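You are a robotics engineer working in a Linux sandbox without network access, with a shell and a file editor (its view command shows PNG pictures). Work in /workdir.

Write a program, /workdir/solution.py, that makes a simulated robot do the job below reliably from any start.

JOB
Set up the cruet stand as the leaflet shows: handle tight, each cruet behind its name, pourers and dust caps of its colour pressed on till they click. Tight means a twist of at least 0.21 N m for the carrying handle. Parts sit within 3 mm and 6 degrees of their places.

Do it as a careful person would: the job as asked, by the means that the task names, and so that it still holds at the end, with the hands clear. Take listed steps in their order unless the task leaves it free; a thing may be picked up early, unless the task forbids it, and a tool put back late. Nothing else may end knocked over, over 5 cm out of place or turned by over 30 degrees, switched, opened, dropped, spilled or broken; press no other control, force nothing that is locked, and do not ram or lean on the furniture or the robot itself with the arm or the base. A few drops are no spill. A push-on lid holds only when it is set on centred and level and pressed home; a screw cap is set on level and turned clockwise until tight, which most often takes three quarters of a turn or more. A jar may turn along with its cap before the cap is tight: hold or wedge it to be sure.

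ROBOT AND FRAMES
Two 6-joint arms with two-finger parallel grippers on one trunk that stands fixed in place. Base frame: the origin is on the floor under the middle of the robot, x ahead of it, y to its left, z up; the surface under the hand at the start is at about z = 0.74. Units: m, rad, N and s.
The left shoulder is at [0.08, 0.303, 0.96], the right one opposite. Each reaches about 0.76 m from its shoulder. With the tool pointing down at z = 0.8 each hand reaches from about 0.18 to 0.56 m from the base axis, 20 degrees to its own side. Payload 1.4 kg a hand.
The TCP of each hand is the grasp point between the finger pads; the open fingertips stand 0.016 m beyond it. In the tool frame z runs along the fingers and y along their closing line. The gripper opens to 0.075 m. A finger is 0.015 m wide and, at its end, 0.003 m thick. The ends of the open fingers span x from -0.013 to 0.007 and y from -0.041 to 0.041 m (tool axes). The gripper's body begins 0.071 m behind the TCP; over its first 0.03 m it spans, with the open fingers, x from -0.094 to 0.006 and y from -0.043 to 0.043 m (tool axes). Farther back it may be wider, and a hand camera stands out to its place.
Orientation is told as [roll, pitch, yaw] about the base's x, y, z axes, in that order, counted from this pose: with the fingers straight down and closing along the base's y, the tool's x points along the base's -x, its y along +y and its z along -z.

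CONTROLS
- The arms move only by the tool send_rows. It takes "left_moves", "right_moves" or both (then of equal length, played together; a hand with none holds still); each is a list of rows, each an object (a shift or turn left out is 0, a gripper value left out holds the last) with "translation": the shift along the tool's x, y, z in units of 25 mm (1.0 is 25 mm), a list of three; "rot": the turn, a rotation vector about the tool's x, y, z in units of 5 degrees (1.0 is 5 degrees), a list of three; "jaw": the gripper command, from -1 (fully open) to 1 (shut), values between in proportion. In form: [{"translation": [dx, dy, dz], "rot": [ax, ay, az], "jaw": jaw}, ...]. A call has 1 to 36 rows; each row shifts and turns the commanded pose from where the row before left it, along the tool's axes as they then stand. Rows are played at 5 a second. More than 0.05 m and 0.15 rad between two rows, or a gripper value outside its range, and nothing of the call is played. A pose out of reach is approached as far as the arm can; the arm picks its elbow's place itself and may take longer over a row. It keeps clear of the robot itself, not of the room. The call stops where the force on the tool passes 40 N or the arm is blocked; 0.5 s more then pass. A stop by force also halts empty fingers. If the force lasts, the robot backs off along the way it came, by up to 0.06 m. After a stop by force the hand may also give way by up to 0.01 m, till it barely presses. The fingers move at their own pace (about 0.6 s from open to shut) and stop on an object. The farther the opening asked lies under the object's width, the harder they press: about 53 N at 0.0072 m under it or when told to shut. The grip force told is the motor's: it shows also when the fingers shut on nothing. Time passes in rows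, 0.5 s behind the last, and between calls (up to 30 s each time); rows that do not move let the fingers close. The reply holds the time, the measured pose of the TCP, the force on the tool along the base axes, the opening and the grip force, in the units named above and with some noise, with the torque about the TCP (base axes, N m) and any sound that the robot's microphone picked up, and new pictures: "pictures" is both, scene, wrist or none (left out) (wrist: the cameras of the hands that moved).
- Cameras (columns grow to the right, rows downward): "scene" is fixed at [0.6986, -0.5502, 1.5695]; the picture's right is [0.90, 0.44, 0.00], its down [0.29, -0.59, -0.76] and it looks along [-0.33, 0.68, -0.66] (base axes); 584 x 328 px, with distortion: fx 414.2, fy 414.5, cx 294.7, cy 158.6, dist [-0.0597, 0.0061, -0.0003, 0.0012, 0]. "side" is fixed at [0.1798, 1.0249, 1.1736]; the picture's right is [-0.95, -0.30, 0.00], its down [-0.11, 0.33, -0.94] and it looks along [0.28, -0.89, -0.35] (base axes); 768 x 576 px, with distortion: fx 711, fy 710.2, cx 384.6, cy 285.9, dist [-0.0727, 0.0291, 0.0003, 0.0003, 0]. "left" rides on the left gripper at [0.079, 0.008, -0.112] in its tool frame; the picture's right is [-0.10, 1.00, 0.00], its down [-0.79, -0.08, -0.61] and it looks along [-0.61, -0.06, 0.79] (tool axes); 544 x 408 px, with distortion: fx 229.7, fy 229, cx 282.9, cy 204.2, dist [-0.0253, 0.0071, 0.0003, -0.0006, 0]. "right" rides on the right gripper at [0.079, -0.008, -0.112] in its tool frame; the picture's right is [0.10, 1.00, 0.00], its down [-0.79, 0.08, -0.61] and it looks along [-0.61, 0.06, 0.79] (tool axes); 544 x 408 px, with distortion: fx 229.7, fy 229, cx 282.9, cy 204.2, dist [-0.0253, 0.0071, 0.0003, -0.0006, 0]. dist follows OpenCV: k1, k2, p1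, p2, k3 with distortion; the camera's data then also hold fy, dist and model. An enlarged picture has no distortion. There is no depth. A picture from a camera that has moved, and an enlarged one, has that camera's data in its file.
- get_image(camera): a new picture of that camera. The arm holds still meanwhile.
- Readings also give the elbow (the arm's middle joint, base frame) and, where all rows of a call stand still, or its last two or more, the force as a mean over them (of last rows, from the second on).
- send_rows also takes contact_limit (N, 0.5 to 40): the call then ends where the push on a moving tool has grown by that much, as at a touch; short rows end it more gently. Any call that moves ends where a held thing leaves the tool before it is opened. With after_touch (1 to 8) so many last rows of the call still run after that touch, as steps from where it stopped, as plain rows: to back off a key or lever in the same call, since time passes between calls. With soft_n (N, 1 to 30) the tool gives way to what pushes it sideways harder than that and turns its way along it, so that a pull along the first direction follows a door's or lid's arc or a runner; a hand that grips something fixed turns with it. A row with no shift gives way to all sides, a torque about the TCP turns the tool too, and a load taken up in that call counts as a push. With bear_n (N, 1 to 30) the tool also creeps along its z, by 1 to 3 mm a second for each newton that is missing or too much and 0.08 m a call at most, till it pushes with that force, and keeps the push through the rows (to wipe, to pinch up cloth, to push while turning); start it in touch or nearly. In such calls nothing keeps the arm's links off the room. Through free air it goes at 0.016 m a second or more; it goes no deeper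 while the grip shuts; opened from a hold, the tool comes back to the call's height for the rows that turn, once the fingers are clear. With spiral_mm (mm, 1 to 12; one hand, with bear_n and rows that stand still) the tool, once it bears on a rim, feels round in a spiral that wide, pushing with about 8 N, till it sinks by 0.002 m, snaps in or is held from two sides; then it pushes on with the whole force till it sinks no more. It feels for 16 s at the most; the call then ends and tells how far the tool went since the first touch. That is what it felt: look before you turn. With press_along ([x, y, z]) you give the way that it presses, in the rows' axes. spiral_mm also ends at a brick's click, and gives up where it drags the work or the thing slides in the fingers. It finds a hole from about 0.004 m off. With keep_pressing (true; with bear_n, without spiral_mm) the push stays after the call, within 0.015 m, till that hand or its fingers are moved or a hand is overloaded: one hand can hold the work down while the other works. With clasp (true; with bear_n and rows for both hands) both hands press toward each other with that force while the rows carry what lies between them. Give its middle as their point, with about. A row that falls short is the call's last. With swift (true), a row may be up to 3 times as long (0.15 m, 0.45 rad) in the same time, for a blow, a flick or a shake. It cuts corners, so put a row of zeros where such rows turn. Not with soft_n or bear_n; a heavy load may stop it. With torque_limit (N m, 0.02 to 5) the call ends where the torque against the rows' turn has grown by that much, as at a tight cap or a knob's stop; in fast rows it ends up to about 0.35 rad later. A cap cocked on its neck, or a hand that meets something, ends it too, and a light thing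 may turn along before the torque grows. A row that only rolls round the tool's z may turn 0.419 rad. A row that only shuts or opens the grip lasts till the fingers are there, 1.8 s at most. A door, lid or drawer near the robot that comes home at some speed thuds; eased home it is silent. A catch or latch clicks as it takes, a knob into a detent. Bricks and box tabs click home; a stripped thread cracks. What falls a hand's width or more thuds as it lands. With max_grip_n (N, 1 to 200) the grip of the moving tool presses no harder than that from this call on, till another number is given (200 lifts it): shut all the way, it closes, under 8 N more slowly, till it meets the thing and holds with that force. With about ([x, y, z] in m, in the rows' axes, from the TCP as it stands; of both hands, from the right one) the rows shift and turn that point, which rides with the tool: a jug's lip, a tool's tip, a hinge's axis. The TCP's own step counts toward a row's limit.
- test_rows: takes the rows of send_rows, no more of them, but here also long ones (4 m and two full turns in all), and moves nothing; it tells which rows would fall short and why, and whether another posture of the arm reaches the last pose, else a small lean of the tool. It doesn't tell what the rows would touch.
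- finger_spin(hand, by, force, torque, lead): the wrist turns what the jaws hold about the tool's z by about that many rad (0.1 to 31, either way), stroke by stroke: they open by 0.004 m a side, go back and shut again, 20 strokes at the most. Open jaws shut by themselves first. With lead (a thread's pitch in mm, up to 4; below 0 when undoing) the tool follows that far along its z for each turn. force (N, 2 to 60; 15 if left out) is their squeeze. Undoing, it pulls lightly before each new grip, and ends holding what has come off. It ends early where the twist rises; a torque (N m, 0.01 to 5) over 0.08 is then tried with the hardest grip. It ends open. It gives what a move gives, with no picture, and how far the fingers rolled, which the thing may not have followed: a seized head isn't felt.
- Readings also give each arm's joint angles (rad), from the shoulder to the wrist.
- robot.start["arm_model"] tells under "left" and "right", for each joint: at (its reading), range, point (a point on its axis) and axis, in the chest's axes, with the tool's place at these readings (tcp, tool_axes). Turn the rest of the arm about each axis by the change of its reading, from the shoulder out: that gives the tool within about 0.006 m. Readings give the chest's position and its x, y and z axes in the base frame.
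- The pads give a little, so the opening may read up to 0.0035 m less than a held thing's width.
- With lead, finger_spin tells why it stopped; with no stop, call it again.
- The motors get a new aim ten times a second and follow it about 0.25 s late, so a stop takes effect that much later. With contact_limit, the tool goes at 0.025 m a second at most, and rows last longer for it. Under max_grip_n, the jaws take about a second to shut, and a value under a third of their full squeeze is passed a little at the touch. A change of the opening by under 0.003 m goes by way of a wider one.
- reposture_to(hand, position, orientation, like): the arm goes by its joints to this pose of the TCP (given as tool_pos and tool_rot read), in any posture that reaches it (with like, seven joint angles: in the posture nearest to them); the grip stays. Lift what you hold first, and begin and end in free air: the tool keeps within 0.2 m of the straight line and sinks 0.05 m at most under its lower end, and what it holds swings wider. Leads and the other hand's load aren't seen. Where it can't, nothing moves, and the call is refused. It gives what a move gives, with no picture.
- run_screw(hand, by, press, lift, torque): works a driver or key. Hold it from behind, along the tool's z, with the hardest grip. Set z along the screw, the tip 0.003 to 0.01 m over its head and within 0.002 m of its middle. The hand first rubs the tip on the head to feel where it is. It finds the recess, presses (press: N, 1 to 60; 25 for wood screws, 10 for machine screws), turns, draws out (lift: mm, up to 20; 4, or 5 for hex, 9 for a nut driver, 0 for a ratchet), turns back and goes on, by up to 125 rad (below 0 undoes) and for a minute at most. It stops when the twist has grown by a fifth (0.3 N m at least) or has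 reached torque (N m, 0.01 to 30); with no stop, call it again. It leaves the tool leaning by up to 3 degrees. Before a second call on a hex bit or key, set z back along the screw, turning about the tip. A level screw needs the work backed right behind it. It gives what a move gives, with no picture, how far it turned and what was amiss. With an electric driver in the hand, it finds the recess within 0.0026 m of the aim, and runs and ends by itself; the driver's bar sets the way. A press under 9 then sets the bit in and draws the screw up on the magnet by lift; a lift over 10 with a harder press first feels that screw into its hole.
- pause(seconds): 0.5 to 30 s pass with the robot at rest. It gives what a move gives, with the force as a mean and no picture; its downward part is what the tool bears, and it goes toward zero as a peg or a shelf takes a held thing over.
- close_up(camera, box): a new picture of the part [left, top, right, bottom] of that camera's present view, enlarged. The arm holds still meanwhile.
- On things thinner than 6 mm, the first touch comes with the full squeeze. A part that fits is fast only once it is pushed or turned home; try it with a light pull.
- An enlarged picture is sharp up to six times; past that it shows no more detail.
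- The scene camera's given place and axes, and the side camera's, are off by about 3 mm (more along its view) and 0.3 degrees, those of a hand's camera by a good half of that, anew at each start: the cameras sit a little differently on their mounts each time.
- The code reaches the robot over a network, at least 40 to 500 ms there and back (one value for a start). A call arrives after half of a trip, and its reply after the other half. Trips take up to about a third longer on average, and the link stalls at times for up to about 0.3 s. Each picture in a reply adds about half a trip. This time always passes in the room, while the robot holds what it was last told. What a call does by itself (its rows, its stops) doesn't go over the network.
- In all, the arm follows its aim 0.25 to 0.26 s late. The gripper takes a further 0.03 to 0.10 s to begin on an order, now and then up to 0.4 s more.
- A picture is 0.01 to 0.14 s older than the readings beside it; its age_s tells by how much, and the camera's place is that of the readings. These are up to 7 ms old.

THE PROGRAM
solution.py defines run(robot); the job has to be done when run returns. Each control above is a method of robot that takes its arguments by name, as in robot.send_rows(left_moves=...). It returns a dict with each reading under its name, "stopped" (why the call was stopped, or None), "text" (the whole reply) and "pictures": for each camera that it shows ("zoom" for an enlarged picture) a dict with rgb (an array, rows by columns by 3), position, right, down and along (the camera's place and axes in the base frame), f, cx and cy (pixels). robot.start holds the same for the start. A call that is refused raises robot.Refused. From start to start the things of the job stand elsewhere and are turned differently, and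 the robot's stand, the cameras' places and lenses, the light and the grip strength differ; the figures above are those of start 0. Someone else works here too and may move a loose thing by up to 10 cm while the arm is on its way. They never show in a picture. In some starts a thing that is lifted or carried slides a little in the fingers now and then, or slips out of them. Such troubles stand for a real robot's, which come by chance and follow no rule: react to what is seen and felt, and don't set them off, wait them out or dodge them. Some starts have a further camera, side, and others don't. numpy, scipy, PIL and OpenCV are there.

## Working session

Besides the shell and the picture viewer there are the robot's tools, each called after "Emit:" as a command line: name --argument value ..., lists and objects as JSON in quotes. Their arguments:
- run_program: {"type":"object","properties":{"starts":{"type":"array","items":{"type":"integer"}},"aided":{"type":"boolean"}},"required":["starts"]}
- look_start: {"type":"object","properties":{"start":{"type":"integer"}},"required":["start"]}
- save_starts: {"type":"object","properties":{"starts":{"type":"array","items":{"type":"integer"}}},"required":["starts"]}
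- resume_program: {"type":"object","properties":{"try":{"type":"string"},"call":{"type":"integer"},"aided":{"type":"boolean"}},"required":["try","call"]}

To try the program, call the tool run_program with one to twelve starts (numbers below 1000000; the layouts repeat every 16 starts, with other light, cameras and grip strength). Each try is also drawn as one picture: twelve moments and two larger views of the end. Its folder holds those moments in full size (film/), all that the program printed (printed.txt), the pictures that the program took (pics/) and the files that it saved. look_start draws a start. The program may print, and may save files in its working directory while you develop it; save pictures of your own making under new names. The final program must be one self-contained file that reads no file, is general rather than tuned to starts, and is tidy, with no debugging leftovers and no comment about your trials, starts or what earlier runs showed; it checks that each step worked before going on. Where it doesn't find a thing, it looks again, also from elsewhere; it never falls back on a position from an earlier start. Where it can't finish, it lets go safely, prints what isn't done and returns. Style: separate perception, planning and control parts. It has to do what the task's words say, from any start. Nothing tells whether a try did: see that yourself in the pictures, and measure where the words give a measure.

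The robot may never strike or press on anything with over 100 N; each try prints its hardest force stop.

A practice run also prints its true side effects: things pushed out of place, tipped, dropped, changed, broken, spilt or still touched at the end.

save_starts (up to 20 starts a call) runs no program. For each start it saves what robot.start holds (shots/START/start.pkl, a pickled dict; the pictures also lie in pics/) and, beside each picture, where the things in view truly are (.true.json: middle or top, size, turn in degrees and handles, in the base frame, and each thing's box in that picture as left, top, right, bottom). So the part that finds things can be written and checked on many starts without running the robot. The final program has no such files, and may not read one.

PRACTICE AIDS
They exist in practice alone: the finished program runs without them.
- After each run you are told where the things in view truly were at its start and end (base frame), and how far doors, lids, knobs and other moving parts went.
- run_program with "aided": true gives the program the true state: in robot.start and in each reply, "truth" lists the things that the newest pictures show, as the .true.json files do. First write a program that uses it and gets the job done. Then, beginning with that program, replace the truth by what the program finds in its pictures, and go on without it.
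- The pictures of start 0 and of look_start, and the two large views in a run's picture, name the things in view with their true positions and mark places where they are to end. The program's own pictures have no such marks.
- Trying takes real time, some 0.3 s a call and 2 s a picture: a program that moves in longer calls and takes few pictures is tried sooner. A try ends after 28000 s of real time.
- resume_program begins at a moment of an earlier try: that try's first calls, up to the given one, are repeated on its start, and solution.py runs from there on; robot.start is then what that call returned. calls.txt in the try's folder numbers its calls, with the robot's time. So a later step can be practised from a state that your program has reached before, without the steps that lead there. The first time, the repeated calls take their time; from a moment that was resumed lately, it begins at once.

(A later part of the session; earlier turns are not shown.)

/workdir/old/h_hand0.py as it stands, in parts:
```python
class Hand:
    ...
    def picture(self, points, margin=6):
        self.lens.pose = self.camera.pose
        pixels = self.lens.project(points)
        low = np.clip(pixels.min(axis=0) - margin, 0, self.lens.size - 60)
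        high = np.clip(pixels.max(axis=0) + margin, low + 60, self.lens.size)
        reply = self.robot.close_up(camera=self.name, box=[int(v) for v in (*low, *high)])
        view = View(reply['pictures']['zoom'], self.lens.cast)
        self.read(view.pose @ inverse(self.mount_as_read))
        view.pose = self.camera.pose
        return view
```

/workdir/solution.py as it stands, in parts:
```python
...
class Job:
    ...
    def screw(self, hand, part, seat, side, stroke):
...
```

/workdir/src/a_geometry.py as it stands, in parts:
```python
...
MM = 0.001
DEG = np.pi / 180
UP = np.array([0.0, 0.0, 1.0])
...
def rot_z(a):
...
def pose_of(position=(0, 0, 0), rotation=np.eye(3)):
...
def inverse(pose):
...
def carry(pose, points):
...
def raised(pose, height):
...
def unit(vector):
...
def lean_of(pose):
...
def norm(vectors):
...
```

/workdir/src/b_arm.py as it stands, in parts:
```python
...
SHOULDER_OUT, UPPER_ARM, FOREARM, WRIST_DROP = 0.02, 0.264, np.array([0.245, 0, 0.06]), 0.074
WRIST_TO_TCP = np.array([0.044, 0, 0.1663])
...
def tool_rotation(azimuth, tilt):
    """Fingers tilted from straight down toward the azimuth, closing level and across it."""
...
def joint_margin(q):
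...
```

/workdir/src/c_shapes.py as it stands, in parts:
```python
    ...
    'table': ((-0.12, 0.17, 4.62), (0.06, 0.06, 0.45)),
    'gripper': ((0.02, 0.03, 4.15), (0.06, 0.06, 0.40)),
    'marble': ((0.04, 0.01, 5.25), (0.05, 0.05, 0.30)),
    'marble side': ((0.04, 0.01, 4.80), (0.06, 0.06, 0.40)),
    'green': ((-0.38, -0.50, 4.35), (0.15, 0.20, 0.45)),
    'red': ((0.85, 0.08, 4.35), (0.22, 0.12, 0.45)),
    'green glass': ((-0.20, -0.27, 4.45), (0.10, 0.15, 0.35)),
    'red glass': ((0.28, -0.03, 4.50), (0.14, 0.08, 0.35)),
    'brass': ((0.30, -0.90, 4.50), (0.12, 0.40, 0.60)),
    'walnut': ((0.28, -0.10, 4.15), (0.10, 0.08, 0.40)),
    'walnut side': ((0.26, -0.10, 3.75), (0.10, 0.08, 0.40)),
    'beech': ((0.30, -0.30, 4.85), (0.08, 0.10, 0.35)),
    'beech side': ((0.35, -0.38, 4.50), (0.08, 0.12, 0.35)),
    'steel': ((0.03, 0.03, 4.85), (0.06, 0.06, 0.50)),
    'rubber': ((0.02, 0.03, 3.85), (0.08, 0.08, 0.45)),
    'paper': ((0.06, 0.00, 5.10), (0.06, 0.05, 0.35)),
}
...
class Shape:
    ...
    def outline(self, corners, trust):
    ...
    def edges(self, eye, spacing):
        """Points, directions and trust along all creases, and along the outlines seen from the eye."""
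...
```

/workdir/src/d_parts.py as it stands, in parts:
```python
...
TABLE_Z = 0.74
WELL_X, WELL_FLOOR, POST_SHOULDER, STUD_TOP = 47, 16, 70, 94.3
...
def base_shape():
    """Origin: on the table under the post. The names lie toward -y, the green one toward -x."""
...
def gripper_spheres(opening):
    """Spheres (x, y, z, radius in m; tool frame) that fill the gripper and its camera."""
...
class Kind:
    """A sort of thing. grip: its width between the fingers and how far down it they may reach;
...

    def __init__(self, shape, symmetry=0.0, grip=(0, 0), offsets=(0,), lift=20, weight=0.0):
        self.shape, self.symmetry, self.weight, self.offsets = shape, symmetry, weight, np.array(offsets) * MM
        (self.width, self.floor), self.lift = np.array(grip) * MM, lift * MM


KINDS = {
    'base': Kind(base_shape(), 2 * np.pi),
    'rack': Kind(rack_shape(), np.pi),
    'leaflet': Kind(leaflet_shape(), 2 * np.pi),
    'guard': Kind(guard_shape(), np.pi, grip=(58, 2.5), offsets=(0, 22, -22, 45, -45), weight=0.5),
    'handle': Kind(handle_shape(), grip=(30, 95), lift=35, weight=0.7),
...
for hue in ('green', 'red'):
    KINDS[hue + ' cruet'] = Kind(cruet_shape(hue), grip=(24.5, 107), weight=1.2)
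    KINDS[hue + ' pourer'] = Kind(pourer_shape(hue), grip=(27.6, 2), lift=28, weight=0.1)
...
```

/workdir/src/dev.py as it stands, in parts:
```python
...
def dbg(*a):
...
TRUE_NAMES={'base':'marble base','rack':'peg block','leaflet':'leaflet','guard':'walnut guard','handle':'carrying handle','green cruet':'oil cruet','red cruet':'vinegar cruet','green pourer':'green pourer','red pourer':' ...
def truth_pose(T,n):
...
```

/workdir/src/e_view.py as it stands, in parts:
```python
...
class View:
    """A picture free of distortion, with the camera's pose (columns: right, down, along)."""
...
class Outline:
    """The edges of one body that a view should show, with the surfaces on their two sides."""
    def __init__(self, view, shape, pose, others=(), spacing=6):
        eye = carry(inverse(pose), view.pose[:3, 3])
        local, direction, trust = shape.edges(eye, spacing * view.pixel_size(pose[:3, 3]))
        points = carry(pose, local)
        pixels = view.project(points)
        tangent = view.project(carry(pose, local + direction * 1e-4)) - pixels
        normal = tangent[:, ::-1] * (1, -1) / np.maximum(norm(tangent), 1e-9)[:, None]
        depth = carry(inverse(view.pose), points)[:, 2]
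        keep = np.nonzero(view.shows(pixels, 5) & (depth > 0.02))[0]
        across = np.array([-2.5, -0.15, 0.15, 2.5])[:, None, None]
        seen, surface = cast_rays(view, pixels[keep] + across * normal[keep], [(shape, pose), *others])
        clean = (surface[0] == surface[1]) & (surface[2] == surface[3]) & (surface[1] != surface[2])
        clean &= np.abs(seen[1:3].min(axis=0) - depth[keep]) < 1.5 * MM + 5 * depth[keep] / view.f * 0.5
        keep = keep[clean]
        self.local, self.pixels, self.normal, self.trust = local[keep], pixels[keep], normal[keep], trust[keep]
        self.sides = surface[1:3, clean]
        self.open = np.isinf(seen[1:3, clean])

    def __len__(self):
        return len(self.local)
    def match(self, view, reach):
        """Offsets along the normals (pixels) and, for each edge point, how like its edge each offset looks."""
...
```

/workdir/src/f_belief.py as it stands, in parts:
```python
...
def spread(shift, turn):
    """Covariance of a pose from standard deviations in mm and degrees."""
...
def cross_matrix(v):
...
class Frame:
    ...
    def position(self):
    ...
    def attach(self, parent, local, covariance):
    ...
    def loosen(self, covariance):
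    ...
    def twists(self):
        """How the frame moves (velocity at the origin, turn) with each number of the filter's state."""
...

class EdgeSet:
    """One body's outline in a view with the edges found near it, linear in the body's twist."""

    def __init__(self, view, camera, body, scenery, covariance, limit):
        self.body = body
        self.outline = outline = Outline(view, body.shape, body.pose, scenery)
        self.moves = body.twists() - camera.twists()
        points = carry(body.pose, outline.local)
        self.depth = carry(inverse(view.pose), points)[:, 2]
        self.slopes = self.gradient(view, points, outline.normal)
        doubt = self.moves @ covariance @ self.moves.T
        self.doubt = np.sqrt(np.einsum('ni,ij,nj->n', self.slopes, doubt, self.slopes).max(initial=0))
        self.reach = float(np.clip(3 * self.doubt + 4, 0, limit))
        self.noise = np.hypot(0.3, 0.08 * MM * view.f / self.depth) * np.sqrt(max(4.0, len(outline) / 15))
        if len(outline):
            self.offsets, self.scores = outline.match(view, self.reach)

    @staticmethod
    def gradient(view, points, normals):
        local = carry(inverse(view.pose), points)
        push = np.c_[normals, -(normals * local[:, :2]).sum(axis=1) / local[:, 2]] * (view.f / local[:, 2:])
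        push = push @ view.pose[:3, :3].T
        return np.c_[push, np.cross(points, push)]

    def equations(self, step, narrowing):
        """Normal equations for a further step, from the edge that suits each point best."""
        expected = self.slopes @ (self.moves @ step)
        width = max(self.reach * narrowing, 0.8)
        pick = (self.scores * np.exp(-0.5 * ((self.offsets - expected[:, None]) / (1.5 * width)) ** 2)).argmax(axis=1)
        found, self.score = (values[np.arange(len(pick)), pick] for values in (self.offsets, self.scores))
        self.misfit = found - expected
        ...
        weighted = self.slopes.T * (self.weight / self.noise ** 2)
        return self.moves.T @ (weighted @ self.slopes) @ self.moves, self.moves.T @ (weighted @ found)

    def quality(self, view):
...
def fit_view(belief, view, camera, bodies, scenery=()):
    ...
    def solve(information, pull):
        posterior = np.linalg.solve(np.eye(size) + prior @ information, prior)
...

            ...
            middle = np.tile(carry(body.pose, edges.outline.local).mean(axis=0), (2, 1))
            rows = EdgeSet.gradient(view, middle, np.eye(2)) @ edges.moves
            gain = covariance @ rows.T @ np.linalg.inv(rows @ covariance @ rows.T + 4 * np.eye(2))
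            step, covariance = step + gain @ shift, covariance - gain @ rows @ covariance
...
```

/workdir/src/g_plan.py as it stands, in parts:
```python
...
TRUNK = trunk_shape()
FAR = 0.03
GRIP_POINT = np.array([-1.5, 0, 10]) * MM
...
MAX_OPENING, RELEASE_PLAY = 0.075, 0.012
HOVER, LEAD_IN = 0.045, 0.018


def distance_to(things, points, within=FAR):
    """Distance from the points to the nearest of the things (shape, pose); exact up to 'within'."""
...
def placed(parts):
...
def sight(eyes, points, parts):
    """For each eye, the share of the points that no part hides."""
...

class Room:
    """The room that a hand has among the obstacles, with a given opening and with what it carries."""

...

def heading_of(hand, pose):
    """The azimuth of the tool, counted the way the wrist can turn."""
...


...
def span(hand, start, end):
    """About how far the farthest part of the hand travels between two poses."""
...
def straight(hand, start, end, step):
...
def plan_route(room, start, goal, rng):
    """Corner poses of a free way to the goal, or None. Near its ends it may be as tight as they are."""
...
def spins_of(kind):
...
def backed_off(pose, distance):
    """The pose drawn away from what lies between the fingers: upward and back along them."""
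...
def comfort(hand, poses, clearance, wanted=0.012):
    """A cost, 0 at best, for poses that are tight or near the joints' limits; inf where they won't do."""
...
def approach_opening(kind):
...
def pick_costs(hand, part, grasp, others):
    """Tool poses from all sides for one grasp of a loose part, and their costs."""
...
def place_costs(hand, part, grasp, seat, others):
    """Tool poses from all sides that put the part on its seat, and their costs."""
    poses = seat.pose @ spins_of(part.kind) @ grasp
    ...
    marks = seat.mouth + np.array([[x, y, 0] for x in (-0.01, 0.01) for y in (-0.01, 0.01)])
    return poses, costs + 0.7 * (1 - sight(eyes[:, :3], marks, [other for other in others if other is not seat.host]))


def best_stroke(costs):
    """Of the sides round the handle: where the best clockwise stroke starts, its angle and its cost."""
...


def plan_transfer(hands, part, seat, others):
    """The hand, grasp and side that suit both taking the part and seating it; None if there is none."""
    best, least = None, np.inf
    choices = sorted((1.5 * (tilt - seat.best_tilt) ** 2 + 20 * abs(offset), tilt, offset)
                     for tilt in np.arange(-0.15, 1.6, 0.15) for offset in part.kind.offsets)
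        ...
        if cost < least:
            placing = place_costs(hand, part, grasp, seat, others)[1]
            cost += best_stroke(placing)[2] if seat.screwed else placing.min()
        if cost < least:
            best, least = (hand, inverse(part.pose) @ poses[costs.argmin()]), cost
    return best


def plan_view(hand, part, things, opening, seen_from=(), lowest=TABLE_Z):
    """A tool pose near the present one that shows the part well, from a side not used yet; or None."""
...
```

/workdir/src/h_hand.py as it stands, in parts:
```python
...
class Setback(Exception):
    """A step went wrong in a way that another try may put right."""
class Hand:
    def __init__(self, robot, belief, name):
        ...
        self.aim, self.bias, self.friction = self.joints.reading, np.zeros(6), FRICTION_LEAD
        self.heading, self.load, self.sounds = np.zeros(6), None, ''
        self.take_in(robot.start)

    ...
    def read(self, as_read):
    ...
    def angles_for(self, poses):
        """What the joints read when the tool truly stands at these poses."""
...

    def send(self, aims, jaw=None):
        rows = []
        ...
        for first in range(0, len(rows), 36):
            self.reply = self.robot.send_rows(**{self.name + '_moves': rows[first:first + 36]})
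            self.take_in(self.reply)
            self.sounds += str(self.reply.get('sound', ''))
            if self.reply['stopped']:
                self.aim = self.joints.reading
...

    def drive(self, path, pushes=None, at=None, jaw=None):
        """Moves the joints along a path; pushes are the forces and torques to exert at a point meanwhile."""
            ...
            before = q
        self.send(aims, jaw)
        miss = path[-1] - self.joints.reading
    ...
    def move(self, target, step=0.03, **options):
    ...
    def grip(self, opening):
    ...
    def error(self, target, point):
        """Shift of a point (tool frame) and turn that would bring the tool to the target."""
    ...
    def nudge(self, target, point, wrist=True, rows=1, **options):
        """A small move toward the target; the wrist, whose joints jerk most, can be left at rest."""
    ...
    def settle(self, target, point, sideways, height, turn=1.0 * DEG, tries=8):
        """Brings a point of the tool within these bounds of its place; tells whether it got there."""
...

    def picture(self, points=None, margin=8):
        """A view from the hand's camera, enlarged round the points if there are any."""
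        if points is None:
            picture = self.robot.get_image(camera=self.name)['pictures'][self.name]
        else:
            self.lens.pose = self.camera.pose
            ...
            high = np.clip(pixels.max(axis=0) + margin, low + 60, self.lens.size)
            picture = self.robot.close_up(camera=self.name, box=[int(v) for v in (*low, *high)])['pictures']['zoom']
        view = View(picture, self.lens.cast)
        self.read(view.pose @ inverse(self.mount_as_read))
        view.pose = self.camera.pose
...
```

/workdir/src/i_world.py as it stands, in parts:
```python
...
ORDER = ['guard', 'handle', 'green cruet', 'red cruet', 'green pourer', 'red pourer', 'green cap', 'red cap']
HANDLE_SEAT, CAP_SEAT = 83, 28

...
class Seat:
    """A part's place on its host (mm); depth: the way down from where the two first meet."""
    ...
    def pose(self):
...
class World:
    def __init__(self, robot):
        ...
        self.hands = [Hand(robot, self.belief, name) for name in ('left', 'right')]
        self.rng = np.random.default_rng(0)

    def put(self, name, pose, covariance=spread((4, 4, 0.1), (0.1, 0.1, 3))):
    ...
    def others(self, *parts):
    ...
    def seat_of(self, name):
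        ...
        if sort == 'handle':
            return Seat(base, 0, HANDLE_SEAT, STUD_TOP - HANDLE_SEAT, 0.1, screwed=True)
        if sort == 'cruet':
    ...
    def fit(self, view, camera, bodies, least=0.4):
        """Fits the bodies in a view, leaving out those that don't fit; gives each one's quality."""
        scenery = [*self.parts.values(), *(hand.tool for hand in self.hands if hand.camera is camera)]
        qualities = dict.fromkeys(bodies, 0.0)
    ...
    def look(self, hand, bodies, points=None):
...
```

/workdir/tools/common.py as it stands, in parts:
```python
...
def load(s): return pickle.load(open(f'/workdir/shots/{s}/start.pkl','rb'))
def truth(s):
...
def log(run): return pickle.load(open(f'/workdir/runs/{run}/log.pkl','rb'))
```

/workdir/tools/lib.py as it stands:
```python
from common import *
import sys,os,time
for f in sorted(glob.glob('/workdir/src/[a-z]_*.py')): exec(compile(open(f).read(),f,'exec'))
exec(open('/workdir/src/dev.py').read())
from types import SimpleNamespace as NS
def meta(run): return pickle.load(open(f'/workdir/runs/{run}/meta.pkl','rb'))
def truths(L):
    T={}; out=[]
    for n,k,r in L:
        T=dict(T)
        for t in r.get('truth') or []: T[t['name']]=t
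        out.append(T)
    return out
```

```bash
cd /workdir && python - <<'E'
def sub(p,pairs):
    s=open(p).read()
    for a,b in pairs:
        assert a in s,(p,a); s=s.replace(a,b)
    open(p,'w').write(s)
sub('src/c_shapes.py',[
("'gripper': ((0.02, 0.03, 4.15), (0.06, 0.06, 0.40))","'gripper': ((0.02, 0.04, 4.02), (0.06, 0.06, 0.40))"),
("((0.04, 0.01, 5.25), (0.05, 0.05, 0.30))","((0.04, 0.00, 5.12), (0.05, 0.05, 0.30))"),
("((0.04, 0.01, 4.80), (0.06, 0.06, 0.40))","((0.03, 0.02, 4.65), (0.06, 0.06, 0.40))"),
("((-0.38, -0.50, 4.35), (0.15, 0.20, 0.45))","((-0.37, -0.54, 4.32), (0.15, 0.20, 0.45))"),
("((0.85, 0.08, 4.35), (0.22, 0.12, 0.45))","((0.85, 0.05, 4.20), (0.25, 0.10, 0.48))"),
("((-0.20, -0.27, 4.45), (0.10, 0.15, 0.35))","((-0.13, -0.25, 4.43), (0.11, 0.14, 0.32))"),
("((0.28, -0.03, 4.50), (0.14, 0.08, 0.35))","((0.27, -0.04, 4.42), (0.14, 0.07, 0.32))"),
("((0.30, -0.90, 4.50), (0.12, 0.40, 0.60))","((0.29, -0.83, 4.32), (0.11, 0.28, 0.55))"),
("((0.28, -0.10, 4.15), (0.10, 0.08, 0.40))","((0.26, -0.12, 4.15), (0.09, 0.08, 0.40))"),
("((0.26, -0.10, 3.75), (0.10, 0.08, 0.40))","((0.23, -0.09, 3.77), (0.09, 0.08, 0.40))"),
("((0.35, -0.38, 4.50), (0.08, 0.12, 0.35))","((0.29, -0.30, 4.43), (0.08, 0.10, 0.35))"),
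("((0.03, 0.03, 4.85), (0.06, 0.06, 0.50))","((0.02, 0.03, 4.30), (0.08, 0.07, 0.60))"),
("((0.02, 0.03, 3.85), (0.08, 0.08, 0.45))","((0.02, 0.07, 3.73), (0.07, 0.07, 0.40))"),
("((0.06, 0.00, 5.10), (0.06, 0.05, 0.35))","((0.04, -0.01, 5.08), (0.06, 0.05, 0.35))")])
sub('src/e_view.py',[("        self.open = np.isinf(seen[1:3, clean])\n","""        self.open = np.isinf(seen[1:3, clean])
        self.outward = np.trunc(np.clip((seen[2, clean] - seen[1, clean]) / (3 * MM), -1, 1))
""")])
s=open('src/f_belief.py').read()
a=s.index('class EdgeSet'); b=s.index('    @staticmethod')
s=s[:a]+'''class EdgeSet:
    """One body's outline in a view with the edges found near it, linear in the body's twist.

    Each picture may also show the body a little displaced, and its outline a little swollen."""

    def __init__(self, view, camera, body, scenery, covariance, limit):
        self.body = body
        self.outline = outline = Outline(view, body.shape, body.pose, scenery)
        self.moves = np.pad(body.twists() - camera.twists(), ((0, 1), (0, 0)))
        points = carry(body.pose, outline.local)
        self.depth = carry(inverse(view.pose), points)[:, 2]
        self.slopes = np.c_[self.gradient(view, points, outline.normal), outline.outward * view.f / self.depth]
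        doubt = self.moves @ covariance @ self.moves.T
        self.doubt = np.sqrt(np.einsum('ni,ij,nj->n', self.slopes, doubt, self.slopes).max(initial=0))
        self.reach = float(np.clip(3 * self.doubt + 4, 0, limit))
        self.noise = np.hypot(0.3, 0.05 * MM * view.f / self.depth) * np.sqrt(max(3.0, len(outline) / 25))
        self.information, self.pull = np.zeros((7, 7)), np.zeros(7)
        if len(outline):
            self.offsets, self.scores = outline.match(view, self.reach)
            blur = 0.1 * MM + 0.15 * self.depth.mean() / view.f
            sizes = np.diag([blur] * 3 + [0.1 * DEG] * 3 + [1.2 * blur])
            sizes[:3, 3:6] = cross_matrix(points.mean(axis=0)) @ sizes[3:6, 3:6]
            self.nuisance = sizes @ sizes.T

'''+s[b:]
open('src/f_belief.py','w').write(s)
sub('src/f_belief.py',[
("        expected = self.slopes @ (self.moves @ step)\n","        twist = self.moves @ step\n        expected = self.slopes @ (twist + self.nuisance @ (self.pull - self.information @ twist))\n"),
("        return self.moves.T @ (weighted @ self.slopes) @ self.moves, self.moves.T @ (weighted @ found)\n",
"""        weighted = np.linalg.solve(np.eye(7) + weighted @ self.slopes @ self.nuisance, weighted)
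        self.information, self.pull = weighted @ self.slopes, weighted @ found
        return self.moves.T @ self.information @ self.moves, self.moves.T @ self.pull
"""),
("np.eye(2)) @ edges.moves\n","np.eye(2)) @ edges.moves[:6]\n")])

# arm against arm
s=open('src/g_plan.py').read()
a=s.index('class Room'); b=s.index('def heading_of')
s=s[:a]+'''def arm_balls(hand, poses):
    """Centres of the coarse balls (BALL_RADII) that fill the arm at each tool pose, from the wrist's on."""
    q = hand.angles_for(poses) + hand.joints.offset
    level = np.c_[np.cos(q[:, 0]), np.sin(q[:, 0]), np.zeros(len(q))]
    shoulder, pitch = q[:, 1:2], q[:, 1:4].sum(axis=1, keepdims=True) - np.pi
    ahead, above = level * np.cos(pitch) - UP * np.sin(pitch), level * np.sin(pitch) + UP * np.cos(pitch)
    wrist = poses[:, :3, 3] - poses[:, :3, :3] @ WRIST_TO_TCP
    bend = wrist + WRIST_DROP * above
    elbow = hand.root.position + level * (SHOULDER_OUT + UPPER_ARM * np.sin(shoulder)) + UP * UPPER_ARM * np.cos(shoulder)
    links = [wrist + 0.065 * ahead, wrist - 0.03 * ahead] + [bend + share * (elbow - bend) for share in (0, 0.33, 0.66, 1)]
    links += [elbow + share * (hand.root.position - elbow) for share in (0.33, 0.66)]
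    return np.stack(links + [poses[:, :3, 3] + poses[:, :3, :3] @ ball for ball in GRIPPER_BALLS], axis=1)


class Room:
    """The room that a hand has among the obstacles, with a given opening and with what it carries.
    The other arm counts at the tool poses given for it."""

    def __init__(self, hand, obstacles, opening, load=None, other_at=None):
        self.hand, self.things = hand, placed(obstacles) + [(TRUNK, np.eye(4))]
        self.spheres = gripper_spheres(round(opening / MM))
        if load is not None:
            skin = carry(load.local, load.shape.skin)
            self.spheres = np.vstack([self.spheres, np.c_[skin, np.zeros(len(skin))]])
        self.tips = np.nonzero(self.spheres[:, 2] > -0.005)[0]
        self.other_arm = None if other_at is None else arm_balls(hand.other, np.array(other_at))

    def arm_gap(self, balls):
        gaps = norm(balls[:, :, None, None] - self.other_arm) - BALL_RADII[:, None, None] - BALL_RADII
        return gaps.min(axis=(1, 2, 3), initial=1.0)

    def clearance(self, poses, support=None):
        """Least distance to anything at each tool pose, up to FAR; -1 out of reach.
        Given a support's height, the fingertips may come close to that level."""
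        result = np.full(len(poses), -1.0)
        reached = joint_margin(self.hand.angles_for(poses)) > 0.03
        poses = poses[reached]
        balls = arm_balls(self.hand, poses)
        points = self.spheres[:, :3] @ poses[:, :3, :3].transpose(0, 2, 1) + poses[:, None, :3, 3]
        if support is not None:
            heights = points[:, self.tips, 2] - support
            points[:, self.tips, 2] += np.where((heights > 0.002) & (heights < 0.012), 0.012 - heights, 0)
        points, radii = np.concatenate([points, balls[:, :3]], axis=1), np.r_[self.spheres[:, 3], BALL_RADII[:3]]
        gaps = np.minimum(distance_to(self.things, points, FAR + 0.02), points[..., 2] - TABLE_Z) - radii
        result[reached] = np.minimum(np.where(gaps + radii >= FAR + 0.02, FAR, gaps).min(axis=1), FAR)
        if self.other_arm is not None:
            result[reached] = np.minimum(result[reached], self.arm_gap(balls))
        return result


'''+s[b:]
s=s.replace("HOVER, LEAD_IN = 0.045, 0.018\n","""HOVER, LEAD_IN = 0.045, 0.018
GRIPPER_BALLS = np.array([(-44, 0, -130), (-45, 0, -70), (-5, 0, -15), (70, 0, -120)]) * MM
BALL_RADII = np.array([42, 35, 48, 55, 55, 60, 55, 55, 55, 80, 50, 35]) * MM
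""")
s=s.replace('''    best, least = None, np.inf
    choices''','''    best, least = None, np.inf
    choices''')
s=s.replace('''            placing = place_costs(hand, part, grasp, seat, others)[1]
            cost += best_stroke(placing)[2] if seat.screwed else placing.min()
        if cost < least:
            best, least = (hand, inverse(part.pose) @ poses[costs.argmin()]), cost
''','''            sides, _, placing = best_side(hand, part, grasp, seat, others)
            cost += placing
        if cost < least:
            best, least = (hand, inverse(part.pose) @ poses[costs.argmin()], seat.pose @ sides @ grasp), cost
''')
a=s.index('def best_stroke'); b=s.index('def plan_transfer')
s=s[:a]+'''def best_side(hand, part, grasp, seat, others):
    """The part's turns on its seat that the hand goes through, the angle of that clockwise stroke, and its cost."""
    spins, costs = spins_of(part.kind), place_costs(hand, part, grasp, seat, others)
    best = (spins[:1], 0.0, np.inf)
    for first in np.nonzero(np.isfinite(costs))[0]:
        for steps in range(4, 19) if seat.screwed else [0]:
            stroke = (first - np.arange(steps + 1)) % len(costs)
            cost = costs[stroke].max() / 2 + costs[stroke].mean() / 2 + (8 / steps if steps else 0)
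            if cost < best[2]:
                best = (spins[stroke[::4]], steps * 2 * np.pi / len(costs), cost)
    return best


'''+s[b:]
s=s.replace('''    """Tool poses from all sides that put the part on its seat, and their costs."""''','''    """The costs of putting the part on its seat from each side."""''')
s=s.replace("    return poses, costs + 0.7 * (1 - sight(eyes[:, :3], marks, [other","    return costs + 0.7 * (1 - sight(eyes[:, :3], marks, [other")
s=s.replace('"""The hand, grasp and side that suit both taking the part and seating it; None if there is none."""','"""The hand and the grasp that suit both taking and seating the part, with the tool\'s poses at the seat; or None."""')
a=s.index('def plan_view')
s=s[:a]+'''def view_poses(hand, target, distances):
    """Tool poses that show the target clear of the fingers, with their lines of sight and distances."""
    mount = hand.camera.local
    rotations = np.array([tool_rotation(azimuth, tilt) for azimuth in np.arange(24) * np.pi / 12 for tilt in np.arange(6) * 0.2])
    rotations, distances = np.repeat(rotations, len(distances), axis=0), np.tile(distances, len(rotations))
    lines = rotations @ mount[:3, :3] @ unit(np.array([0, -0.38, 1]))
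    poses = np.tile(np.eye(4), (len(lines), 1, 1))
    poses[:, :3, :3], poses[:, :3, 3] = rotations, target - lines * distances[:, None] - rotations @ mount[:3, 3]
    reached = joint_margin(hand.angles_for(poses)) > 0.05
    return poses[reached], lines[reached], distances[reached]


def sameness(lines, target, eyes):
    """How nearly each line of sight repeats those from the eyes."""
    return sum(np.exp(-(norm(lines - unit(target - eye)) / 0.45) ** 2) for eye in eyes)


def best_view(room, poses, costs, marks, things):
    hand = room.hand
    costs = costs + [span(hand, hand.tool.pose, pose) for pose in poses]
    costs += comfort(hand, poses, room.clearance(poses) - 0.012, 0.018)
    usable = np.nonzero(np.isfinite(costs))[0]
    hidden = 1 - sight((poses[usable] @ hand.camera.local[:, 3])[:, :3], marks, things)
    return poses[usable[np.argmin(costs[usable] + 3 * hidden)]] if len(usable) else None


def plan_view(hand, part, things, seen_from=(), lowest=TABLE_Z):
    """A tool pose near the present one that shows the part well, from a side not used yet; or None."""
    target = carry(part.pose, part.shape.middle)
    poses, lines, distances = view_poses(hand, target, max(0.17, 2.3 * part.shape.radius) * 1.25 ** np.arange(7))
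    costs = 1.5 * np.log(distances) + 2 * sameness(lines, target, seen_from) + np.where(poses[:, 2, 3] > lowest, 0, np.inf)
    marks = carry(part.pose, part.shape.skin[::max(1, len(part.shape.skin) // 12)]) + UP * 0.002
    room = Room(hand, things, hand.opening, other_at=[hand.other.tool.pose])
    return best_view(room, poses, costs, marks, [thing for thing in things if thing is not part])


def plan_lookout(hand, seat, things, working_poses):
    """A tool pose out of the other arm's way, from which to watch the seat across that hand's line of sight."""
    working_poses = np.array(working_poses)
    room = Room(hand, things, hand.opening, other_at=working_poses)
    poses, lines, distances = view_poses(hand, seat.mouth, np.arange(0.3, 0.7, 0.05))
    gaps = room.arm_gap(arm_balls(hand, poses))
    costs = 1.5 * np.log(distances) + 3 * np.maximum(1 - gaps / 0.1, 0) ** 2 + np.where(poses[:, 2, 3] > 0.93, 0, np.inf)
    costs += 3 * sameness(lines, seat.mouth, (working_poses[-1:] @ hand.other.camera.local[:, 3])[:, :3])
    marks = seat.mouth + np.array([[x, y, z] for x in (-1, 1) for y in (-1, 1) for z in (-1, 2)]) * 0.008
    return best_view(room, poses, costs, marks, [thing for thing in things if thing is not seat.host])
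'''
open('src/g_plan.py','w').write(s)

sub('src/h_hand.py',[
("self.heading, self.load, self.sounds = np.zeros(6), None, ''","self.heading, self.load, self.other, self.sounds = np.zeros(6), None, None, ''"),
("    def send(self, aims, jaw=None):","    def send(self, aims, jaw=None, **limits):"),
("rows[first:first + 36]})","rows[first:first + 36]}, **limits)"),
("            self.sounds += str(self.reply.get('sound', ''))\n","            self.sounds += str(self.reply.get('heard', ''))\n"),
("at=None, jaw=None):","at=None, **options):"),("self.send(aims, jaw)","self.send(aims, **options)"),
('''            picture = self.robot.get_image(camera=self.name)['pictures'][self.name]
''','''            reply = self.robot.get_image(camera=self.name)
'''),
('''            picture = self.robot.close_up(camera=self.name, box=[int(v) for v in (*low, *high)])['pictures']['zoom']
        view = View(picture, self.lens.cast)
''','''            reply = self.robot.close_up(camera=self.name, box=[int(v) for v in (*low, *high)])
        self.sounds += str(reply.get('heard', ''))
        view = View(reply['pictures'][self.name if points is None else 'zoom'], self.lens.cast)
'''),
('''    def picture(self''','''    def relax(self):
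        """Stops pushing on whatever the hand touches."""
        self.heading = np.zeros(6)
        self.drive([self.joints.reading] * 2, np.zeros(6))

    def press(self, point, force, sway=0.0):
        """Pushes down at a point, swaying round once and a half if asked to."""
        angles = np.arange(12) * np.pi / 4 if sway else []
        pushes = [(sway * np.cos(a), sway * np.sin(a), -force, 0, 0, 0) for a in angles] + [(0, 0, -force, 0, 0, 0)] * 2
        self.heading = np.zeros(6)
        self.drive([self.joints.reading] * len(pushes), pushes, point)

    def picture(self''')])
sub('src/i_world.py',[
("HANDLE_SEAT, CAP_SEAT = 83, 28","HANDLE_SEAT, THREAD_START, CAP_SEAT = 82, 87, 32"),
("        self.rng = np","        self.hands[0].other, self.hands[1].other = self.hands[::-1]\n        self.rng = np"),
("*(hand.tool for hand in self.hands if hand.camera is camera)]","*(hand.tool for hand in self.hands)]"),
("return Seat(base, 0, HANDLE_SEAT, STUD_TOP - HANDLE_SEAT, 0.1, screwed=True)","return Seat(base, 0, THREAD_START, STUD_TOP - THREAD_START, 0.1, screwed=True)")])
sub('src/d_parts.py',[
("lift=20, weight=0.0):","lift=20, weight=0.0, play=(0.15, 0.15)):"),
("        (self.width, self.floor), self.lift = np.array(grip) * MM, lift * MM\n","        (self.width, self.floor), self.lift, self.play = np.array(grip) * MM, lift * MM, play\n"),
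("'base': Kind(base_shape(), 2 * np.pi),","'base': Kind(base_shape(), 2 * np.pi, play=((0.1, 0.1, 0), (0, 0, 0.1))),"),
("weight=0.5),","weight=0.5, play=(0.2, (0.3, 0.3, 1.5))),"),
("grip=(24.5, 107), weight=1.2)","grip=(25, 107), weight=1.2, play=(0.4, 0.7))")])
E
cat > src/k_job.py <<'E'


# ======================================================================================
# The job, step by step
# ======================================================================================

class Job:
    def __init__(self, world):
        self.world = world

    def travel(self, hand, goal):
        if goal is None:
            raise Setback('no place for the %s hand to go' % hand.name)
        room = Room(hand, self.world.others(hand.load), hand.opening, hand.load, [hand.other.tool.pose])
        route = plan_route(room, hand.tool.pose, goal, self.world.rng)
        if route is None:
            raise Setback('no free way for the %s hand' % hand.name)
        for corner in route:
            hand.move(corner)

    def park(self, hand):
        goal = pose_of((0.25, np.sign(hand.root.position[1]) * 0.38, 0.98), tool_rotation(0, 0))
        if norm(hand.tool.position - goal[:3, 3]) > 0.04:
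            self.travel(hand, goal)

    def calibrate(self, hand):
        world, base, eyes = self.world, self.world.parts['base'], []
        tips = carry(hand.tool.pose, np.array([[0, y, z] for y in (-0.05, 0.05) for z in (-0.03, 0.02)]))
        world.look(hand, [hand.tool], tips)
        self.park(hand.other)
        for _ in range(3):
            self.travel(hand, plan_view(hand, base, world.others(), eyes, lowest=0.94))
            world.look(hand, [base])
            eyes.append(hand.camera.position)

    def pick(self, hand, part, grasp):
        world, kind = self.world, part.kind
        hand.grip(approach_opening(kind))
        self.travel(hand, backed_off(part.pose @ grasp, HOVER))
        for distance in (0.015, 0.0):
            part.loosen(spread((2, 2, 0.1), (0.1, 0.1, 1)))
            if world.look(hand, [part])[part] < 0.4:
                raise Setback('the %s is not where it was' % part.name)
            hand.move(backed_off(part.pose @ grasp, distance + 0.002), 0.01)
            hand.settle(backed_off(part.pose @ grasp, distance), GRIP_POINT, 1.5 * MM, 1.5 * MM, 1.5 * DEG, tries=3)
        self.close_on(hand, part)
        hand.move(raised(hand.tool.pose, kind.lift), 0.005)
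        if world.look(hand, [part])[part] < 0.4:
            raise Setback('the %s is not in the hand' % part.name)

    def close_on(self, hand, part):
        in_hand = inverse(hand.tool.pose) @ part.pose
        hand.grip(0)
        if abs(hand.opening - part.kind.width + 0.0015) > 0.003:
            raise Setback('the fingers did not close on the %s' % part.name)
        in_hand[1, 3] = 0
        hand.load = part
        part.attach(hand.tool, in_hand, spread((1.5, 0.7, 1.5), (1, 2.5, 1)))

    def watch(self, hands, part, seat):
        world = self.world
        stand = [world.parts[name] for name in ('base', 'guard') if name == 'base' or world.parts[name].parent is not None]
        bodies = list(dict.fromkeys([part, seat.host, *stand]))
        for body in bodies:
            body.loosen(spread(0.3, 0.3) if body is part else spread(*body.kind.play))
        ring = np.array([[x, y, z] for x in (-1, 1) for y in (-1, 1) for z in (-1, 1)]) * 0.016
        for hand in hands:
            world.look(hand, bodies, np.vstack([carry(part.pose, part.shape.skin), seat.mouth + ring]))

    def insert(self, hand, part, seat):
        sides, stroke, cost = best_side(hand, part, inverse(part.local), seat, self.world.others(part))
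        if not np.isfinite(cost):
            raise Setback('no room to seat the %s' % part.name)
        side, tip = sides[0], lambda: carry(part.local, seat.tip)
        target = lambda height: raised(seat.pose @ side, height) @ inverse(part.local)
        height = lambda: part.position[2] - seat.pose[2, 3]
        state = lambda tag: dbg(tag, 'h %.1f' % (height() / MM), hand.error(target(height()), tip()) * 1000, hand.reply[hand.name + '_force'], hand.sounds, 'TRUE', true_offset(part, seat))
        both = [hand, hand.other]
        self.travel(hand, target(seat.depth + LEAD_IN))
        self.watch(both, part, seat)
        for attempt in range(4):
            hand.settle(target(seat.depth + 0.007), tip(), 1.5 * MM, 2.5 * MM, tries=2)
            self.watch(both, part, seat)
            hand.settle(target(seat.depth + 0.003), tip(), 0.7 * MM, 1.5 * MM, 1.3 * DEG)
            state('before')
            hand.nudge(target(seat.depth - 0.006), tip(), wrist=False, rows=3, pushes=np.zeros(6))
            state('entered')
            for sway in (0, 1.5, 2.5):
                if height() > seat.depth - 0.004:
                    hand.press(carry(hand.tool.pose, tip()), 3, sway)
                    state('swayed')
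            if height() < seat.depth - 0.004:
                break
        else:
            raise Setback('the %s does not go in' % part.name)
        hand.sounds = ''
        hand.move(target(0), 0.004, pushes=np.zeros(6))
        state('down')
        if seat.clicks:
            for force, sway in ((6, 0), (10, 0), (14, 0), (18, 2), (24, 3), (30, 0)):
                if not hand.sounds:
                    hand.press(part.position, force, sway)
                    state('press %d' % force)
        else:
            for sway in (0, 1.5, 2.5, 3.5, 4.5):
                hand.press(part.position, 3, sway)
                state('bed')
                if height() < 0.0012:
                    self.watch(both[:1], part, seat)
                    state('seen')
                    if height() < 0.0012:
                        break
        if seat.screwed:
            self.screw(hand, part, seat, side, stroke)
        self.release(hand, part, seat)

    def release(self, hand, part, seat):
        hand.relax()
        part.attach(seat.host, inverse(seat.host.pose) @ part.pose, spread(1, 1.5))
        hand.load = None
        hand.grip(min(part.kind.width + RELEASE_PLAY, MAX_OPENING))
        hand.move(backed_off(hand.tool.pose, HOVER), 0.008)
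        self.watch([hand, hand.other], part, seat)
        dbg('released', part.name, (part.local[:3, 3] - seat.local[:3, 3]) * 1000, 'lean %.1f' % (lean_of(part.local) / DEG), 'TRUE', true_offset(part, seat))

    def mount(self, name):
        world = self.world
        part, seat = world.parts[name], world.seat_of(name)
        hand, grasp, at_seat = plan_transfer(world.hands, part, seat, world.others(part))
        dbg('=====', name, hand.name, 'tilt %.2f' % (np.pi - lean_of(grasp)))
        working = [part.pose @ grasp, backed_off(part.pose @ grasp, HOVER), *at_seat, raised(at_seat[0], seat.depth + LEAD_IN)]
        self.travel(hand.other, plan_lookout(hand.other, seat, world.others(), [hand.tool.pose] + working))
        self.pick(hand, part, grasp)
        self.insert(hand, part, seat)
E
cat >> src/dev.py <<'E'
def true_offset(part,seat):
    T=RB.truth; t=T.get(TRUE_NAMES[part.name]); h=seat.host
    if t is None or TRUE_NAMES[h.name] not in T: return None
    hp=truth_pose(T,h.name)
    if h.name!='base': hp=pose_of(np.array(T[TRUE_NAMES[h.name]]['centre'])-h.pose[:3,:3]@h.shape.middle,h.pose[:3,:3])
    return (np.array(t['centre'])-carry(hp@seat.local,part.shape.middle))*1000,t['tilt'],t['yaw']
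E
cat > tools/planoff.py <<'E'
from lib import *
for s in map(int,sys.argv[1:]) if len(sys.argv)>1 else range(16):
    st=load(s); T=truth(s); W=World(NS(start=st)); t0=time.time()
    for n in KINDS:
        p=truth_pose(T,n)
        if p is not None: W.put(n,p)
    print('start',s,[n for n in KINDS if n not in W.parts])
    def go(h,P):
        r=plan_route(Room(h,W.others(h.load),h.opening,h.load,[h.other.tool.pose]),h.tool.pose,P,W.rng); h.joints.read(h.angles_for(P)); return None if r is None else len(r)
    for n in ORDER:
        part=W.parts[n]; seat=W.seat_of(n); oth=W.others(part); r=plan_transfer(W.hands,part,seat,oth)
        if r is None: print('   ',n,'NONE')
        else:
            h,g,at=r; P=part.pose@g; pc=pick_costs(h,part,g,oth)[1]; sides,a,c=best_side(h,part,g,seat,oth)
            work=[h.tool.pose,P,backed_off(P,HOVER),*at,raised(at[0],seat.depth+LEAD_IN)]
            lo=plan_lookout(h.other,seat,W.others(),work)
            if lo is None: print('NO LOOKOUT'); r0=ang=0
            else:
                r0=go(h.other,lo); ang=np.arccos(unit(h.other.camera.position-seat.mouth)@unit((work[-1]@h.camera.local)[:3,3]-seat.mouth))/DEG
            gap=Room(h.other,[],.07,other_at=work).arm_gap(arm_balls(h.other,h.other.tool.pose[None]))[0]
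            h.opening=approach_opening(part.kind); r1=go(h,backed_off(P,HOVER)); h.joints.read(h.angles_for(raised(P,part.kind.lift))); h.opening=part.kind.width; h.load=part; part.attach(h.tool,inverse(g),spread(1,1)); r2=go(h,work[-1]); h.load=None
            h.joints.read(h.angles_for(backed_off(at[0],HOVER)))
            print(f'    {n:13s}{h.name:6s} tilt {np.pi-lean_of(g):.2f} pick az {heading_of(h,P)/DEG:4.0f} c {pc.min():.2f} | place az {heading_of(h,at[0])/DEG:4.0f} c {c:.2f} stroke {a/DEG:.0f} routes',r0,r1,r2,'lookout',h.other.tool.position,'d %.2f angle %.0f gap %.2f'%(norm(h.other.camera.position-seat.mouth),ang,gap))
        part.attach(seat.host,seat.local,spread(1,1))
    print('    ',round(time.time()-t0,1),'s')
E
cd tools && python planoff.py 2 6 0
```

```text
start 2 []
    guard        left   tilt 0.00 pick az    7 c 1.18 | place az  -90 c 0.04 stroke 0 routes 1 1 2 lookout [ 0.28 -0.17  1.02] d 0.45 angle 76 gap 0.08
    handle       right  tilt 0.60 pick az  -63 c 0.00 | place az  100 c 0.76 stroke 110 routes 1 1 3 lookout [0.36 0.26 0.94] d 0.35 angle 111 gap 0.07
    green cruet  left   tilt 0.60 pick az  -35 c 0.00 | place az  -90 c 0.00 stroke 0 routes 1 1 2 lookout [ 0.41 -0.11  0.98] d 0.40 angle 98 gap 0.09
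    red cruet    right  tilt 0.75 pick az   73 c 0.00 | place az   60 c 0.00 stroke 0 routes 1 2 3 lookout [0.41 0.2  1.02] d 0.40 angle 89 gap 0.02
    green pourer left   tilt 0.60 pick az  -23 c 0.02 | place az  -90 c 0.29 stroke 0 routes 1 2 3 lookout [ 0.17 -0.14  1.11] d 0.55 angle 106 gap 0.10
    red pourer   right  tilt 0.30 pick az  -33 c 0.02 | place az   90 c 0.24 stroke 0 routes 1 2 2 lookout [0.29 0.23 1.  ] d 0.40 angle 110 gap 0.11
    green cap    left   tilt 0.30 pick az  -60 c 0.02 | place az  -90 c 0.18 stroke 0 routes 1 1 2 lookout [ 0.2  -0.11  1.14] d 0.50 angle 98 gap 0.11
    red cap      left   tilt 0.30 pick az  -87 c 0.02 | place az  -80 c 0.18 stroke 0 routes 1 2 3 lookout [ 0.19 -0.2   1.14] d 0.50 angle 93 gap 0.10
     4.6 s
start 6 []
    guard        left   tilt 0.00 pick az  -86 c 0.03 | place az  -84 c 0.00 stroke 0 routes 1 1 2 lookout [ 0.23 -0.07  1.02] d 0.45 angle 84 gap 0.11
    handle       left   tilt 0.75 pick az  -88 c 0.00 | place az   36 c 0.62 stroke 130 routes 1 1 3 lookout [ 0.25 -0.19  1.06] d 0.55 angle 30 gap 0.09
    green cruet  left   tilt 0.60 pick az  -49 c 0.00 | place az  -84 c 0.00 stroke 0 routes 1 2 2 lookout [ 0.24 -0.14  1.05] d 0.55 angle 94 gap 0.11
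    red cruet    left   tilt 1.05 pick az  -53 c 0.00 | place az   36 c 0.02 stroke 0 routes 1 2 3 lookout [ 0.43 -0.22  0.95] d 0.45 angle 56 gap 0.09
    green pourer left   tilt 0.45 pick az  -68 c 0.02 | place az  -74 c 0.27 stroke 0 routes 1 3 4 lookout [ 0.22 -0.18  1.14] d 0.60 angle 100 gap 0.10
    red pourer   right  tilt 0.45 pick az  -48 c 0.02 | place az   96 c 0.27 stroke 0 routes 1 2 2 lookout [0.32 0.25 0.98] d 0.35 angle 118 gap 0.07
    green cap    left   tilt 0.30 pick az  -60 c 0.02 | place az  -84 c 0.18 stroke 0 routes 1 1 3 lookout [ 0.24 -0.14  1.16] d 0.55 angle 100 gap 0.09
    red cap      left   tilt 0.30 pick az  -67 c 0.02 | place az  -84 c 0.18 stroke 0 routes 1 3 2 lookout [ 0.37 -0.14  1.09] d 0.40 angle 104 gap 0.09
     4.5 s
start 0 ['rack', 'leaflet']
    guard        left   tilt 0.30 pick az   58 c 0.02 | place az  -35 c 0.00 stroke 0 routes 1 1 3 lookout [0.34 0.02 1.02] d 0.65 angle 95 gap 0.09
NO LOOKOUT
    handle       left   tilt 0.45 pick az  -54 c 0.00 | place az   85 c 0.70 stroke 120 routes 0 None None lookout [0.34 0.02 1.02] d 0.65 angle 0 gap -0.04
    green cruet  left   tilt 0.90 pick az  -85 c 0.00 | place az   95 c 0.27 stroke 0 routes 1 2 2 lookout [0.28 0.08 0.99] d 0.60 angle 39 gap 0.11
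    red cruet    left   tilt 0.60 pick az  -57 c 0.00 | place az  -35 c 0.00 stroke 0 routes 1 1 2 lookout [0.32 0.14 0.98] d 0.55 angle 91 gap 0.10
    green pourer left   tilt 0.75 pick az  -54 c 0.00 | place az   95 c 0.30 stroke 0 routes 1 2 2 lookout [0.26 0.04 1.07] d 0.65 angle 30 gap 0.05
    red pourer   left   tilt 0.45 pick az  -64 c 0.00 | place az  -35 c 0.27 stroke 0 routes 1 2 4 lookout [0.3  0.04 1.07] d 0.65 angle 97 gap 0.05
NO LOOKOUT
    green cap    left   tilt 0.30 pick az  -64 c 0.02 | place az   55 c 0.18 stroke 0 routes 0 None None lookout [0.3  0.04 1.07] d 0.61 angle 0 gap -0.06
    red cap      left   tilt 0.30 pick az -112 c 0.02 | place az   45 c 0.18 stroke 0 routes 1 2 3 lookout [0.43 0.03 1.11] d 0.65 angle 52 gap 0.06
     12.6 s
```

```bash
cd /workdir && cat > tools/ed.py <<'E'
def sub(p,pairs):
    p='/workdir/'+p; s=open(p).read()
    for a,b in pairs:
        assert s.count(a)>=1,(p,a); s=s.replace(a,b)
    open(p,'w').write(s)
def between(p,a,b,new):
    p='/workdir/'+p; s=open(p).read(); i=s.index(a); j=len(s) if b is None else s.index(b,i); open(p,'w').write(s[:i]+new+s[j:])
E
python - <<'E'
import sys; sys.path.insert(0,'tools')
from ed import *
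between('src/g_plan.py','def plan_lookout',None,'''def plan_lookout(hand, seat, things, working_poses):
    """A tool pose out of the other arm's way, from which to watch the seat across that hand's line of sight."""
    room = Room(hand, things, hand.opening, other_at=[hand.other.tool.pose, *working_poses])
    poses, lines, distances = view_poses(hand, seat.mouth, np.arange(0.3, 0.85, 0.05))
    gaps = room.arm_gap(arm_balls(hand, poses))
    costs = 1.5 * np.log(distances) + 3 * np.maximum(1 - gaps / 0.1, 0) ** 2 + np.where(poses[:, 2, 3] > 0.93, 0, np.inf)
    costs += 3 * sameness(lines, seat.mouth, [hand.other.camera.position])
    marks = seat.mouth + np.array([[x, y, z] for x in (-1, 1) for y in (-1, 1) for z in (-1, 2)]) * 0.008
    return best_view(room, poses, costs, marks, [thing for thing in things if thing not in (seat.host, hand.other.load)])


def plan_retreat(hand, working_poses):
    """Where the hand is to wait while the other goes through these poses: where it is, if that leaves room."""
    other, side = hand.other, np.sign(hand.root.position[1])
    corners = [other.tool.pose, *working_poses]
    way = np.concatenate([straight(other, start, end, 0.05) for start, end in zip(corners, corners[1:])])
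    places = [hand.tool.pose]
    for azimuth in side * np.array([0, 0.45, 0.9]):
        places.append(pose_of(hand.root.position + rot_z(azimuth) @ (0.2, 0, 0.04), tool_rotation(azimuth, 0)))
    gaps = Room(hand, [], hand.opening, other_at=[*way, *(raised(pose, 0.08) for pose in way)]).arm_gap(arm_balls(hand, np.array(places)))
    return places[np.argmax(np.minimum(gaps, 0.05))]
''')
between('src/k_job.py','    def park','    def calibrate','''    def make_way(self, hand, working_poses):
        goal = plan_retreat(hand, working_poses)
        if span(hand, hand.tool.pose, goal) > 0.01:
            self.travel(hand, goal)

''')
sub('src/k_job.py',[("        self.park(hand.other)\n","        self.make_way(hand.other, [pose_of(base.position + UP * 0.22, tool_rotation(0, 0))])\n"),
("""        working = [part.pose @ grasp, backed_off(part.pose @ grasp, HOVER), *at_seat, raised(at_seat[0], seat.depth + LEAD_IN)]
        self.travel(hand.other, plan_lookout(hand.other, seat, world.others(), [hand.tool.pose] + working))
""","""        self.make_way(hand.other, [part.pose @ grasp, *at_seat])
"""),
("""        self.travel(hand, target(seat.depth + LEAD_IN))
""","""        at_seat = seat.pose @ sides @ inverse(part.local)
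        self.make_way(hand.other, at_seat)
        self.travel(hand, target(seat.depth + LEAD_IN))
        lookout = plan_lookout(hand.other, seat, self.world.others(), at_seat)
        if lookout is not None and span(hand.other, hand.other.tool.pose, lookout) > 0.03:
            self.travel(hand.other, lookout)
""")])
between('tools/planoff.py',"            work=[","            print(f'    {n:13s}",'''            r0=go(h.other,plan_retreat(h.other,[P,*at]))
            h.opening=approach_opening(part.kind); r1=go(h,backed_off(P,HOVER)); h.joints.read(h.angles_for(raised(P,part.kind.lift))); h.opening=part.kind.width; h.load=part; part.attach(h.tool,inverse(g),spread(1,1)); r2=go(h,raised(at[0],seat.depth+LEAD_IN))
            lo=plan_lookout(h.other,seat,W.others(),at)
            if lo is None: print('NO LOOKOUT'); ang=0
            else: r0=(r0,go(h.other,lo)); ang=np.arccos(unit(h.other.camera.position-seat.mouth)@unit(h.camera.position-seat.mouth))/DEG
            gap=Room(h.other,[],.07,other_at=at).arm_gap(arm_balls(h.other,h.other.tool.pose[None]))[0]
            h.load=None; h.joints.read(h.angles_for(backed_off(at[0],HOVER)))
''')
E
cd tools && python planoff.py > /tmp/p.txt; grep -cE "routes" /tmp/p.txt; grep -E "NO|None| s$" /tmp/p.txt | tr '\n' ' '; sed -n 1,10p /tmp/p.txt; grep -oE "d [0-9.]+ angle [0-9]+ gap [-0-9.]+" /tmp/p.txt | awk '{print $4}' | sort -n | head -20 | tr '\n' ' '
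```

```text
128
     3.4 s      4.2 s      4.6 s      6.4 s NO LOOKOUT      6.4 s      6.2 s      5.2 s      5.8 s      7.9 s      4.4 s      4.0 s      4.0 s      3.7 s      4.4 s      4.2 s      3.5 s start 0 ['rack', 'leaflet']
    guard        left   tilt 0.30 pick az   58 c 0.02 | place az  -35 c 0.00 stroke 0 routes (1, 1) 1 3 lookout [0.4  0.25 0.95] d 0.40 angle 95 gap 0.11
    handle       left   tilt 0.45 pick az  -54 c 0.00 | place az   85 c 0.70 stroke 120 routes (1, 1) 2 2 lookout [0.39 0.2  0.96] d 0.45 angle 41 gap 0.10
    green cruet  left   tilt 0.90 pick az  -85 c 0.00 | place az   95 c 0.27 stroke 0 routes (1, 1) 2 2 lookout [0.33 0.16 0.96] d 0.50 angle 38 gap 0.09
    red cruet    left   tilt 0.60 pick az  -57 c 0.00 | place az  -35 c 0.00 stroke 0 routes (1, 1) 1 2 lookout [0.36 0.28 0.94] d 0.40 angle 91 gap 0.13
    green pourer left   tilt 0.75 pick az  -54 c 0.00 | place az   95 c 0.30 stroke 0 routes (1, 1) 2 2 lookout [0.31 0.12 1.04] d 0.55 angle 30 gap 0.11
    red pourer   left   tilt 0.45 pick az  -64 c 0.00 | place az  -35 c 0.27 stroke 0 routes (1, 1) 2 2 lookout [0.36 0.28 1.  ] d 0.40 angle 97 gap 0.11
    green cap    left   tilt 0.30 pick az  -64 c 0.02 | place az   55 c 0.18 stroke 0 routes (1, 1) 2 2 lookout [0.42 0.17 1.06] d 0.45 angle 38 gap 0.13
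    red cap      left   tilt 0.30 pick az -112 c 0.02 | place az   45 c 0.18 stroke 0 routes (1, 1) 1 2 lookout [0.35 0.23 1.06] d 0.45 angle 43 gap 0.11
     3.4 s
0 30 38 38 41 41 41 42 43 43 48 48 51 52 53 53 55 56 56 57 
```

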